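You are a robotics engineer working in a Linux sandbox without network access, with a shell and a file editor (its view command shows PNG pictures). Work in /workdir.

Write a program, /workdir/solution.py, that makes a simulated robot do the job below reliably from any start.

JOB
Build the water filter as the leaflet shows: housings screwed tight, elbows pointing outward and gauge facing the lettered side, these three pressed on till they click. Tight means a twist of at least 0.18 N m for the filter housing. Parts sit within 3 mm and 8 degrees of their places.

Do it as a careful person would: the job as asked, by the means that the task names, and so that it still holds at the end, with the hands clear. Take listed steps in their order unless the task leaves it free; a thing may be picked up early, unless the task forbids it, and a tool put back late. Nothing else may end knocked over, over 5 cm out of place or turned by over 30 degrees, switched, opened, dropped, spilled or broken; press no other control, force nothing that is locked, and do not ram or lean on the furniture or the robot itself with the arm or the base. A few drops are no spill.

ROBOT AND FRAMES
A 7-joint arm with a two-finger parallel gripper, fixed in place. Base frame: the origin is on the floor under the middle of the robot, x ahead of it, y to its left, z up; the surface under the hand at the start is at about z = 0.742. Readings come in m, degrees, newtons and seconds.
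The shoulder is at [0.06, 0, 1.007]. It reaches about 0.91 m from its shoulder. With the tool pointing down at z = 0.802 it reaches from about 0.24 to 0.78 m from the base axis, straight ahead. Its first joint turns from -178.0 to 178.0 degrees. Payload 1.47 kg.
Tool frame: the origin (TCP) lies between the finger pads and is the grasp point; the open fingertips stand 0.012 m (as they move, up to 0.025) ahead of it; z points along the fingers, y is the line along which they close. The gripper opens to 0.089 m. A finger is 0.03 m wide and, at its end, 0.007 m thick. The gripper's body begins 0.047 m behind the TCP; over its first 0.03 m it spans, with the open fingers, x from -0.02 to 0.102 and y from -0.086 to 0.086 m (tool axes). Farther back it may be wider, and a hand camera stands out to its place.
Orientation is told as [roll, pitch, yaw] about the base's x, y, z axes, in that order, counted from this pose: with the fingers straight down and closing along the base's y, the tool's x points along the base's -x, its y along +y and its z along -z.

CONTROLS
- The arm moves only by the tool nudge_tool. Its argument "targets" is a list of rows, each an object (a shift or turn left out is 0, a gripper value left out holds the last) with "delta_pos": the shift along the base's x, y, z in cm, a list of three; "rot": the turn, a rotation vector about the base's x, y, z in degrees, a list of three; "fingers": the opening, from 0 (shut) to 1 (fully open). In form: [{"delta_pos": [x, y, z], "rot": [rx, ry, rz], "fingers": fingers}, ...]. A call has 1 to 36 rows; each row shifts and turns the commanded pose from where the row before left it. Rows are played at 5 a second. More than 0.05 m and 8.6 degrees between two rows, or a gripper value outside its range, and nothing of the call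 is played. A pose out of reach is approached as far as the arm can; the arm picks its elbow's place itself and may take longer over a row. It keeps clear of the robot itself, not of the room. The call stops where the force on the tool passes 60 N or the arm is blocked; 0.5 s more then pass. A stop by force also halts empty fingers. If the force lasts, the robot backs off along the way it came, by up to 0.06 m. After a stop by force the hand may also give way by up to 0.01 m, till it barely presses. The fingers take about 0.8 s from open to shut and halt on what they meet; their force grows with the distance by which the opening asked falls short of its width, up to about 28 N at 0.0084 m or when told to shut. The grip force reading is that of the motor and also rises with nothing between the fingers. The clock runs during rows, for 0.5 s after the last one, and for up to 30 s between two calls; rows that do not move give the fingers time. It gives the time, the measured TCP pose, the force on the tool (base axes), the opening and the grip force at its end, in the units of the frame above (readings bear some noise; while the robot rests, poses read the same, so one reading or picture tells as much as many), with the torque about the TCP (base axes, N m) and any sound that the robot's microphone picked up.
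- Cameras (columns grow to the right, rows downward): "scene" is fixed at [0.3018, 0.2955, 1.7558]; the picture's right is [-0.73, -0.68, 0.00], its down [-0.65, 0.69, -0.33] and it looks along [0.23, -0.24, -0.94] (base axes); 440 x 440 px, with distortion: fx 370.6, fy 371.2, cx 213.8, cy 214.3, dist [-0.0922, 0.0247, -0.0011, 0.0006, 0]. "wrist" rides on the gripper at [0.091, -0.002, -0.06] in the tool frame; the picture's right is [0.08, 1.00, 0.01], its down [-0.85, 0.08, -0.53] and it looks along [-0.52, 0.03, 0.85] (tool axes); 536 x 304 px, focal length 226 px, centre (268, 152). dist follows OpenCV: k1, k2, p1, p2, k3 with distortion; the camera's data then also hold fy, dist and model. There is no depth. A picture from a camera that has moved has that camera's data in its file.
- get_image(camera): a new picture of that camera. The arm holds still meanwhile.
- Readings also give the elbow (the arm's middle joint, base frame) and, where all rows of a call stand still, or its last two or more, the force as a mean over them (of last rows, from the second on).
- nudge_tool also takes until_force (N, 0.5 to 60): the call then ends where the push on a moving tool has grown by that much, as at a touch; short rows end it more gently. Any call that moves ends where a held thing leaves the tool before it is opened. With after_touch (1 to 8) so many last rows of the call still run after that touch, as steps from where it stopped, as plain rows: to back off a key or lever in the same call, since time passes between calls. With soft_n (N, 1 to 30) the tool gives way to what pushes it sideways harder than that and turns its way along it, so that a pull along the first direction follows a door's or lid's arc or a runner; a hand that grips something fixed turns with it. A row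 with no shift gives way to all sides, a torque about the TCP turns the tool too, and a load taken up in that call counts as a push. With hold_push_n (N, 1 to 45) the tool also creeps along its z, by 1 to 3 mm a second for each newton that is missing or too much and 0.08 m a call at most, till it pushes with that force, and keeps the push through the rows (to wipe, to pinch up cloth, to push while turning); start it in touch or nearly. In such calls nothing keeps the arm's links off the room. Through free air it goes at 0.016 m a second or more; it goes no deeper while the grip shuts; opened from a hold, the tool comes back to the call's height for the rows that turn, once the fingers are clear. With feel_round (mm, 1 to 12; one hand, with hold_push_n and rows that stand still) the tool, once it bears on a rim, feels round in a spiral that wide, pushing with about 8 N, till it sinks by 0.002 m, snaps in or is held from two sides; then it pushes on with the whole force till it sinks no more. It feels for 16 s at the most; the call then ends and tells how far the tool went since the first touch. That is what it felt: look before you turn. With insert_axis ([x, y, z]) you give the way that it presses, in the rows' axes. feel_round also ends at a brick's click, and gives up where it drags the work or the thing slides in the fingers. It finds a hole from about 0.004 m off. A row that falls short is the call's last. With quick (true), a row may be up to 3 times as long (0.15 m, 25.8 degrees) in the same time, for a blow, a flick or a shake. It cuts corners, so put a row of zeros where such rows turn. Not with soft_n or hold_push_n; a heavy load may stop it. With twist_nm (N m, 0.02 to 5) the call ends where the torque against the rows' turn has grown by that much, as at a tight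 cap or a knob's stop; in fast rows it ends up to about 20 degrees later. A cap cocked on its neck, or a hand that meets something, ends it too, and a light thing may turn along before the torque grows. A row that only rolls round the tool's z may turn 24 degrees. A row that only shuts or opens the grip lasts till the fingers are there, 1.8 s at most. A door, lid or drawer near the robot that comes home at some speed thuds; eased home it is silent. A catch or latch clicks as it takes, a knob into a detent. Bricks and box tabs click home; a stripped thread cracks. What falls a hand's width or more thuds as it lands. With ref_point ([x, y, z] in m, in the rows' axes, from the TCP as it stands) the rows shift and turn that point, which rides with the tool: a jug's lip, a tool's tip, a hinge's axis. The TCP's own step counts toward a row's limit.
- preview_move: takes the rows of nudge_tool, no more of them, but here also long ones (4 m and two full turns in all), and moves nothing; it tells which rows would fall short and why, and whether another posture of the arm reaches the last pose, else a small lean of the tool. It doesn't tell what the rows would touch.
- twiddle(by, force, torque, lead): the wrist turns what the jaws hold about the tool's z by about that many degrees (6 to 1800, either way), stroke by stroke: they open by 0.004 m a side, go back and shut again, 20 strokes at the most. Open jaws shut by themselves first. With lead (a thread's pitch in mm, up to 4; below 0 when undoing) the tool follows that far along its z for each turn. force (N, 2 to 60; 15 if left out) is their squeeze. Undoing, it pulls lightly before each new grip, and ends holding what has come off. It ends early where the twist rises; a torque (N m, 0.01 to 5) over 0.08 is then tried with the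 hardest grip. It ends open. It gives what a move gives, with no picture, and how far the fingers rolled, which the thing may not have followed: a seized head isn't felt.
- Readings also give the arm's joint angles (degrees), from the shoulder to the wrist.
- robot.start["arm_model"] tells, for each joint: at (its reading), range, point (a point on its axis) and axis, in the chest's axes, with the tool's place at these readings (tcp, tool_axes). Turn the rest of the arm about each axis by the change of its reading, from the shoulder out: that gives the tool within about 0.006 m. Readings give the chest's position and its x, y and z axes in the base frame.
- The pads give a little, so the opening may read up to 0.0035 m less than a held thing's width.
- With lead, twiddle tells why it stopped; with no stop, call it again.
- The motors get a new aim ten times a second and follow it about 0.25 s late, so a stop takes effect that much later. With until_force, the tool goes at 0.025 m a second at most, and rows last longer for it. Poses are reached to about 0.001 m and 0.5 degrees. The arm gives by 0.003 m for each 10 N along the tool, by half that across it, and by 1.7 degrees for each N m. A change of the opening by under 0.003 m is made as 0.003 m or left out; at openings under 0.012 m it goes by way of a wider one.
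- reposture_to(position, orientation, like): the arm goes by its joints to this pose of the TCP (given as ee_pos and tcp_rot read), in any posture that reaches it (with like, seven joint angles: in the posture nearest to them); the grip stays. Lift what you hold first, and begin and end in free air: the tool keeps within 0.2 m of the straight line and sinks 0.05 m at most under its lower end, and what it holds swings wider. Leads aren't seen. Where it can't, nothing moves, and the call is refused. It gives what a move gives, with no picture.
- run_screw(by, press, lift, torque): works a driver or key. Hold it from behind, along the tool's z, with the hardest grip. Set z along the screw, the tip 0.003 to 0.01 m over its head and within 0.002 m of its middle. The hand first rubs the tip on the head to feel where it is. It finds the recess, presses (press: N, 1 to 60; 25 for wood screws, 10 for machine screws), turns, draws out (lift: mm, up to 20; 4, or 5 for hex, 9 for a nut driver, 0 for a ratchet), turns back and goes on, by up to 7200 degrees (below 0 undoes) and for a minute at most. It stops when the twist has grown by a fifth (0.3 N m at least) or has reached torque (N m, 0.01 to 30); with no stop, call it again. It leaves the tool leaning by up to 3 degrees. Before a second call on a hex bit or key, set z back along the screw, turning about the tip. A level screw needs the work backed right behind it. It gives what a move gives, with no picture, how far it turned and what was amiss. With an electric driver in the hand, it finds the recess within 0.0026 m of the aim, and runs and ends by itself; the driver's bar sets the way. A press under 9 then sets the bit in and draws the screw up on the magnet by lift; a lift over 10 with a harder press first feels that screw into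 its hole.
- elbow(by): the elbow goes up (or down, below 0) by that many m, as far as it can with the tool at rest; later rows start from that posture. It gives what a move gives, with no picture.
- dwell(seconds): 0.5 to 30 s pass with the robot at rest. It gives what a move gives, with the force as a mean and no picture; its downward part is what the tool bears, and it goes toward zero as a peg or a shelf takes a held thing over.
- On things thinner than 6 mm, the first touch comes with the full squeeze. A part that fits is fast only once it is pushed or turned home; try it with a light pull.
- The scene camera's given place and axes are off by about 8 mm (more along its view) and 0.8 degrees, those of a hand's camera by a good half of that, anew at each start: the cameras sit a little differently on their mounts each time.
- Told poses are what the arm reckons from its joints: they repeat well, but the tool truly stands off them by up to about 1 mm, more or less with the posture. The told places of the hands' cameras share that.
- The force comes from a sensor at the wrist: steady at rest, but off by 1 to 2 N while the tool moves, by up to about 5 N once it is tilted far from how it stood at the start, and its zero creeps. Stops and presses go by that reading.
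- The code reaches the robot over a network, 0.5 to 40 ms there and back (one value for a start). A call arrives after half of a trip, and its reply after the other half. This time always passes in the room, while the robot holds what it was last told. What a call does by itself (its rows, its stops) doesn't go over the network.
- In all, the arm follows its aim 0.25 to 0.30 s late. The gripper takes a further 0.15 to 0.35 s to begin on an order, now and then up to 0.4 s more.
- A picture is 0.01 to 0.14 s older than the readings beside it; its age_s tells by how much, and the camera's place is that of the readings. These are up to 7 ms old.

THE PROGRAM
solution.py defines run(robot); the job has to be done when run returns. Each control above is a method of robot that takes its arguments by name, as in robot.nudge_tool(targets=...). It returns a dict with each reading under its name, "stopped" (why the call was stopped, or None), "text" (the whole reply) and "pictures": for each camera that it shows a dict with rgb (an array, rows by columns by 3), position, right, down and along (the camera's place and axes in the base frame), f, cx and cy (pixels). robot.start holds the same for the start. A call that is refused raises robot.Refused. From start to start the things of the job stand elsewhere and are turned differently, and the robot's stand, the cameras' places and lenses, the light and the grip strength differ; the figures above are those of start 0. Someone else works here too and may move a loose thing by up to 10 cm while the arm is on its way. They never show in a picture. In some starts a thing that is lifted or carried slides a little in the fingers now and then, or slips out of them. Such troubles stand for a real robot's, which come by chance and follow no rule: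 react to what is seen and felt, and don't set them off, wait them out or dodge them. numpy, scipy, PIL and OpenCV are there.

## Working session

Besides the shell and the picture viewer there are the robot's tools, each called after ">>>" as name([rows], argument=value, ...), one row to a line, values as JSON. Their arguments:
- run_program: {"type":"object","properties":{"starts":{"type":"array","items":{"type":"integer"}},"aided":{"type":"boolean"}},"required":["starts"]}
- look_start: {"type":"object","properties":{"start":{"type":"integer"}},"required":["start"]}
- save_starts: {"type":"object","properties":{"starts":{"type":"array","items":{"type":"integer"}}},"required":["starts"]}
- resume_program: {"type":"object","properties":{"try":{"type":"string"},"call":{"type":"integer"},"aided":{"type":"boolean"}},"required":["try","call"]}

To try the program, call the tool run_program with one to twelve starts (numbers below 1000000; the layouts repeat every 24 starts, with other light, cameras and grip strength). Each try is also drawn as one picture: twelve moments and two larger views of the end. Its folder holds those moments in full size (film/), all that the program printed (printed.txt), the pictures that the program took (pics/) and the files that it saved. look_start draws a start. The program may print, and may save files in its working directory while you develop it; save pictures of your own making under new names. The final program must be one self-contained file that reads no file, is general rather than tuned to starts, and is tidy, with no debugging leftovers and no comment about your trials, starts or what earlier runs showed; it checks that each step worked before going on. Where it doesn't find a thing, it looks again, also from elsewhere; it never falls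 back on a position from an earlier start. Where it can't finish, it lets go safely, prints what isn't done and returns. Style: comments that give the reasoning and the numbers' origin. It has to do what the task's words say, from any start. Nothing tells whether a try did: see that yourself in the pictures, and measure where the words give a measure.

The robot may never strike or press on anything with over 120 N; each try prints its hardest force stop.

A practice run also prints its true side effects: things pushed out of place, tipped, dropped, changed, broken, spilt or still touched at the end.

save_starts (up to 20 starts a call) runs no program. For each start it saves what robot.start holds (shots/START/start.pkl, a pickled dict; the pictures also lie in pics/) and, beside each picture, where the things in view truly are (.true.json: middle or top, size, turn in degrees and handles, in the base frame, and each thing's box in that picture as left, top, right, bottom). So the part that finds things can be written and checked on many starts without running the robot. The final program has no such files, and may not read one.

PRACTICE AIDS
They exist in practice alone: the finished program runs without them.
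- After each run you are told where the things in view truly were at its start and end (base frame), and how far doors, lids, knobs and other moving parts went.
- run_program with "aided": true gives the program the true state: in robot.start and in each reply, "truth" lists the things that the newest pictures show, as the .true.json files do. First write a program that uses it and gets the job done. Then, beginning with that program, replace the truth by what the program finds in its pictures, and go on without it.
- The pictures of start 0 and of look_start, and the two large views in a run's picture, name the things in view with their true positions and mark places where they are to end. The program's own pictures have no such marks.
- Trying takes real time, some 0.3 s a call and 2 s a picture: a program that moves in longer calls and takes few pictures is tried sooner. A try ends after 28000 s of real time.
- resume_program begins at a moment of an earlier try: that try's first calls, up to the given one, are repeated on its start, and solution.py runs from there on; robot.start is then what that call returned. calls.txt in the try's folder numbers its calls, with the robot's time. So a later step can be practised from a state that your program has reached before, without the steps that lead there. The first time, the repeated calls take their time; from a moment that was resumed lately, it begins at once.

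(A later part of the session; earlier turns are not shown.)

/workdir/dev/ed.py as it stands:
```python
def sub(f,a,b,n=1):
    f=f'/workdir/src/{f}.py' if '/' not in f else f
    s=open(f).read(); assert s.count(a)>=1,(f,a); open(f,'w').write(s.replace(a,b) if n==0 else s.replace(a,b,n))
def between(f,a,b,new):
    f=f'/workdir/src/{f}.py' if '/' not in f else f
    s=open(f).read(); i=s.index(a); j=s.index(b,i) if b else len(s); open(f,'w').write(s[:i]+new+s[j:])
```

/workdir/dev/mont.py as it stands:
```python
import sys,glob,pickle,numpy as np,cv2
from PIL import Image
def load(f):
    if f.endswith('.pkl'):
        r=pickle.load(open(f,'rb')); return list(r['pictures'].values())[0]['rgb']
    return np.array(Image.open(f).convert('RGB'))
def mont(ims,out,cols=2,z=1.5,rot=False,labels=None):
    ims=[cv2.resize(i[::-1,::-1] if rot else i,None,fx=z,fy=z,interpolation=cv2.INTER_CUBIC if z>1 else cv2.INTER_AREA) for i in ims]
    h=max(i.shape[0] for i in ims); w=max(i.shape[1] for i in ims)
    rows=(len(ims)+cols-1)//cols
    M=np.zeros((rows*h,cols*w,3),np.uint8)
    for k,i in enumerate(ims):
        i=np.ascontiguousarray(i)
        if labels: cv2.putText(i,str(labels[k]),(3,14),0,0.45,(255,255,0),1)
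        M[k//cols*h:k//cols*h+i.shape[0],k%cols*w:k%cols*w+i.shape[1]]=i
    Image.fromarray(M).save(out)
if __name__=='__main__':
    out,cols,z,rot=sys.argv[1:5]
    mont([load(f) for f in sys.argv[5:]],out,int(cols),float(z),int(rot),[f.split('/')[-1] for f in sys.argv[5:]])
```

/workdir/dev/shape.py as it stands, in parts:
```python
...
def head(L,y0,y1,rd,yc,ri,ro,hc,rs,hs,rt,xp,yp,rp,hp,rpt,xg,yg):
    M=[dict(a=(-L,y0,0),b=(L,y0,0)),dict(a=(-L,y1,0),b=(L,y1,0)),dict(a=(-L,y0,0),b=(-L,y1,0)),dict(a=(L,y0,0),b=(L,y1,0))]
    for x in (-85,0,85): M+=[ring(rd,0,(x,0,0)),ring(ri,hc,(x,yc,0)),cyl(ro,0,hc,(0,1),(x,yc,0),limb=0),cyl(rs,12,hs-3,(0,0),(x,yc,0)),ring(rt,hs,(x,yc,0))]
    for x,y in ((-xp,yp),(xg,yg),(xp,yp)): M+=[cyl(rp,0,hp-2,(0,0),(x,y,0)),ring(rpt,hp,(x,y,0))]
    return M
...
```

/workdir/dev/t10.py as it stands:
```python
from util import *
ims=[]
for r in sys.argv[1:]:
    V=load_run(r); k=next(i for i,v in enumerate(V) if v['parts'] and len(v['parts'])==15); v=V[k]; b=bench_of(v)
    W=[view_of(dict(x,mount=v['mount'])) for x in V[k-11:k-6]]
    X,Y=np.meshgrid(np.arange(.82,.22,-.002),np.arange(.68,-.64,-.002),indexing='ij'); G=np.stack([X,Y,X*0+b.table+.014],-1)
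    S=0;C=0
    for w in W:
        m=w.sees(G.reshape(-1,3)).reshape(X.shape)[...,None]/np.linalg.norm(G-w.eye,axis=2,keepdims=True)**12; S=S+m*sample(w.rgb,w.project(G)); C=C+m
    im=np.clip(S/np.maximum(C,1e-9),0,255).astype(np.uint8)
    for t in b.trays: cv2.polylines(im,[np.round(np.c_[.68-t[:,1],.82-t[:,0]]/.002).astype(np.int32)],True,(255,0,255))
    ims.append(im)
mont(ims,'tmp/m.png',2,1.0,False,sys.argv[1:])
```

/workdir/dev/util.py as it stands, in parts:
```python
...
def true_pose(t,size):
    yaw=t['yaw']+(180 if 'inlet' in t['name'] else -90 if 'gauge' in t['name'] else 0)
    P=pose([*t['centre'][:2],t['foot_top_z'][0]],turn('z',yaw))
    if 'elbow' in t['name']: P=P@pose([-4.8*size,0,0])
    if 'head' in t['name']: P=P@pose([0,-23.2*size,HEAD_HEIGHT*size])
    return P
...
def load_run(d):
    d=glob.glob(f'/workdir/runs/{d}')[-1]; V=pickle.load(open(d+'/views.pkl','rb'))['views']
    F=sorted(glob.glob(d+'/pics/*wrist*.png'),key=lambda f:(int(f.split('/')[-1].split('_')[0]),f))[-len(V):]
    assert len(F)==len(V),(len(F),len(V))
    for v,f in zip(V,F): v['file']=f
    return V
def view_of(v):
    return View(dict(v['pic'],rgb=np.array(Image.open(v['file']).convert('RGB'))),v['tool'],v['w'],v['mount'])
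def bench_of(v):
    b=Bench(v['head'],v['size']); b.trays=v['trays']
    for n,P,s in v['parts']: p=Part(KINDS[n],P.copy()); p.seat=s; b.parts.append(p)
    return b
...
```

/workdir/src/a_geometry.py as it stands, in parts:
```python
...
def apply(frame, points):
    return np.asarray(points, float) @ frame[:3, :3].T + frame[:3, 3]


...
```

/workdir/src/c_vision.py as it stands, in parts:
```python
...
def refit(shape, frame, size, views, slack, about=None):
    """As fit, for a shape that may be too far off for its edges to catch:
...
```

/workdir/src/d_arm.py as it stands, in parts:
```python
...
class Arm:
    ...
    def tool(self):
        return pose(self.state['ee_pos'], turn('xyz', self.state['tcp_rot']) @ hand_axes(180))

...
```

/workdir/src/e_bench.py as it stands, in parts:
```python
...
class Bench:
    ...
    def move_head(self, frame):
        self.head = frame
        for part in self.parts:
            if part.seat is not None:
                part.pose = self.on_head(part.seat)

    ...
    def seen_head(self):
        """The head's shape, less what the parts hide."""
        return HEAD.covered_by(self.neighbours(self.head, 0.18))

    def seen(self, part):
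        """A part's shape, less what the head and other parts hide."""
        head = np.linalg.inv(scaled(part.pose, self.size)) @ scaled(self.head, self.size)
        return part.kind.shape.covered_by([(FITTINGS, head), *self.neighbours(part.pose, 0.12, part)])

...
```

View /workdir/tmp/m.png

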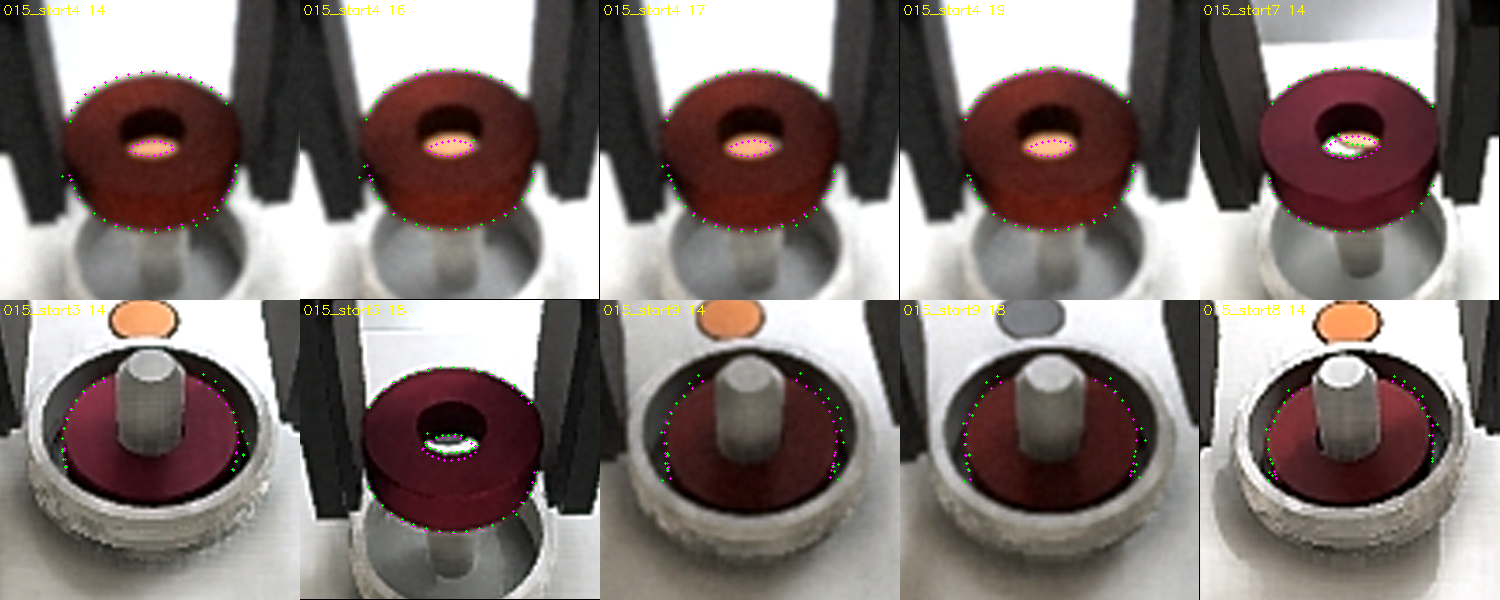

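```bash
cd /workdir
python - <<'E'
import sys; sys.path.insert(0,'dev')
from util import *
import re
from collections import defaultdict
r=pickle.load(open('shots/1/start.pkl','rb')); m=r['arm_model']; print(m['range']); print(np.array(m['point']).round(3).tolist(), m['at'])
S=defaultdict(list)
for n in (0,3,6,7,8,9):
    r=f'015_start{n}'; V=load_run(r); seen=defaultdict(int)
    for l in open(f'runs/{r}/log.txt'):
        m=re.match(r'   (seat) v(\d+) ([a-z ]+)?',l)
        if not m: continue
        i,name=int(m[2]),m[3].strip(); v=V[i]; w=view_of(v); b=bench_of(v)
        f,s=fit(b.seen_head(),b.head,b.size,[w],(3,3,.3,.1,.1,3)); f[2,3]=b.head[2,3]; b.move_head(f)
        t=min([t for t in v['truth'] if t['name']==name],key=lambda t:np.linalg.norm(w.tool[:2,3]-t['centre'][:2])); Q=true_pose(t,b.size)
        p=min((p for p in b.parts if p.kind.name==name),key=lambda p:gap(p.pose,Q)); k=p.kind
        H=true_pose([t for t in v['truth'] if t['name']=='filter head'][0],b.size); H[:3,:3]=f[:3,:3]
        a,s=refit(b.seen(p),p.pose,b.size,[w],(3,3,0,0,0,0 if k.side is None else 6))
        c,s=refit(b.seen(p),p.pose,b.size,[w],(.4,.4,4,0,0,0 if k.side is None else 6))
        seen[name]+=1; key=name.split()[-1] if k.side is None else name+str(seen[name])
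        S[key].append(np.r_[apply(np.linalg.inv(H),Q[:3,3])/b.size-p.seat[:3,3], (a-p.pose)[:3,3]@f[:3,:2]*1e3,(c-p.pose)[2,3]*1e3])
for k,a in S.items(): print(k,'true xyz, seen xy | z',np.mean(a,0).round(1),np.std(a,0).round(1))
E
```

```text
[[-175.0, 175.0], [-116.0, 118.0], [-175.0, 175.0], [-3.0, 181.0], [-175.0, 175.0], [-95.0, 178.0], [-175.0, 175.0]]
[[0.06, 0.0, 0.0], [0.06, 0.0, 0.0], [0.117, 0.208, 0.199], [0.159, 0.181, 0.215], [0.399, -0.076, 0.228], [0.399, -0.076, 0.228], [0.442, -0.138, 0.131]] [-105.39, -47.27, 65.82, 123.79, 42.62, 82.76, 124.38]
washer true xyz, seen xy | z [-0.  -0.2  0.1 -0.1 -1.1  3.2] [0.5 0.5 0.5 0.4 2.6 3.6]
cartridge true xyz, seen xy | z [ 0.1 -0.  -0.1  0.1 -0.6  0.2] [0.5 0.5 0.4 0.3 0.3 0.4]
cap true xyz, seen xy | z [ 0.   0.2  1.2  0.  -0.7  0.7] [0.6 0.7 0.5 0.3 0.5 0.5]
housing true xyz, seen xy | z [-0.1 -0.4  0.3 -0.  -0.  -0.2] [0.3 0.4 0.3 0.4 0.3 0.4]
inlet elbow1 true xyz, seen xy | z [-0.  -0.7  1.6  0.   1.7  1.6] [0.2 0.4 0.4 0.2 0.1 0.2]
inlet elbow2 true xyz, seen xy | z [-0.1 -1.4  0.3  0.  -0.   0.2] [0.5 0.3 0.3 0.2 0.1 0.1]
outlet elbow1 true xyz, seen xy | z [-0.  -0.6  1.6  0.1  1.4  1.7] [0.4 0.3 0.4 0.3 0.2 0.1]
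outlet elbow2 true xyz, seen xy | z [ 0.1 -0.6  0.3 -0.  -0.4 -0.1] [0.5 0.3 0.3 0.4 0.1 0.3]
pressure gauge1 true xyz, seen xy | z [ 0.  -1.1  1.6  0.1  1.   0.9] [0.5 0.2 0.4 0.2 0.6 0.5]
pressure gauge2 true xyz, seen xy | z [-0.3 -1.1  0.3 -0.   0.1 -0. ] [0.4 0.3 0.3 0.3 0.4 0.4]
```

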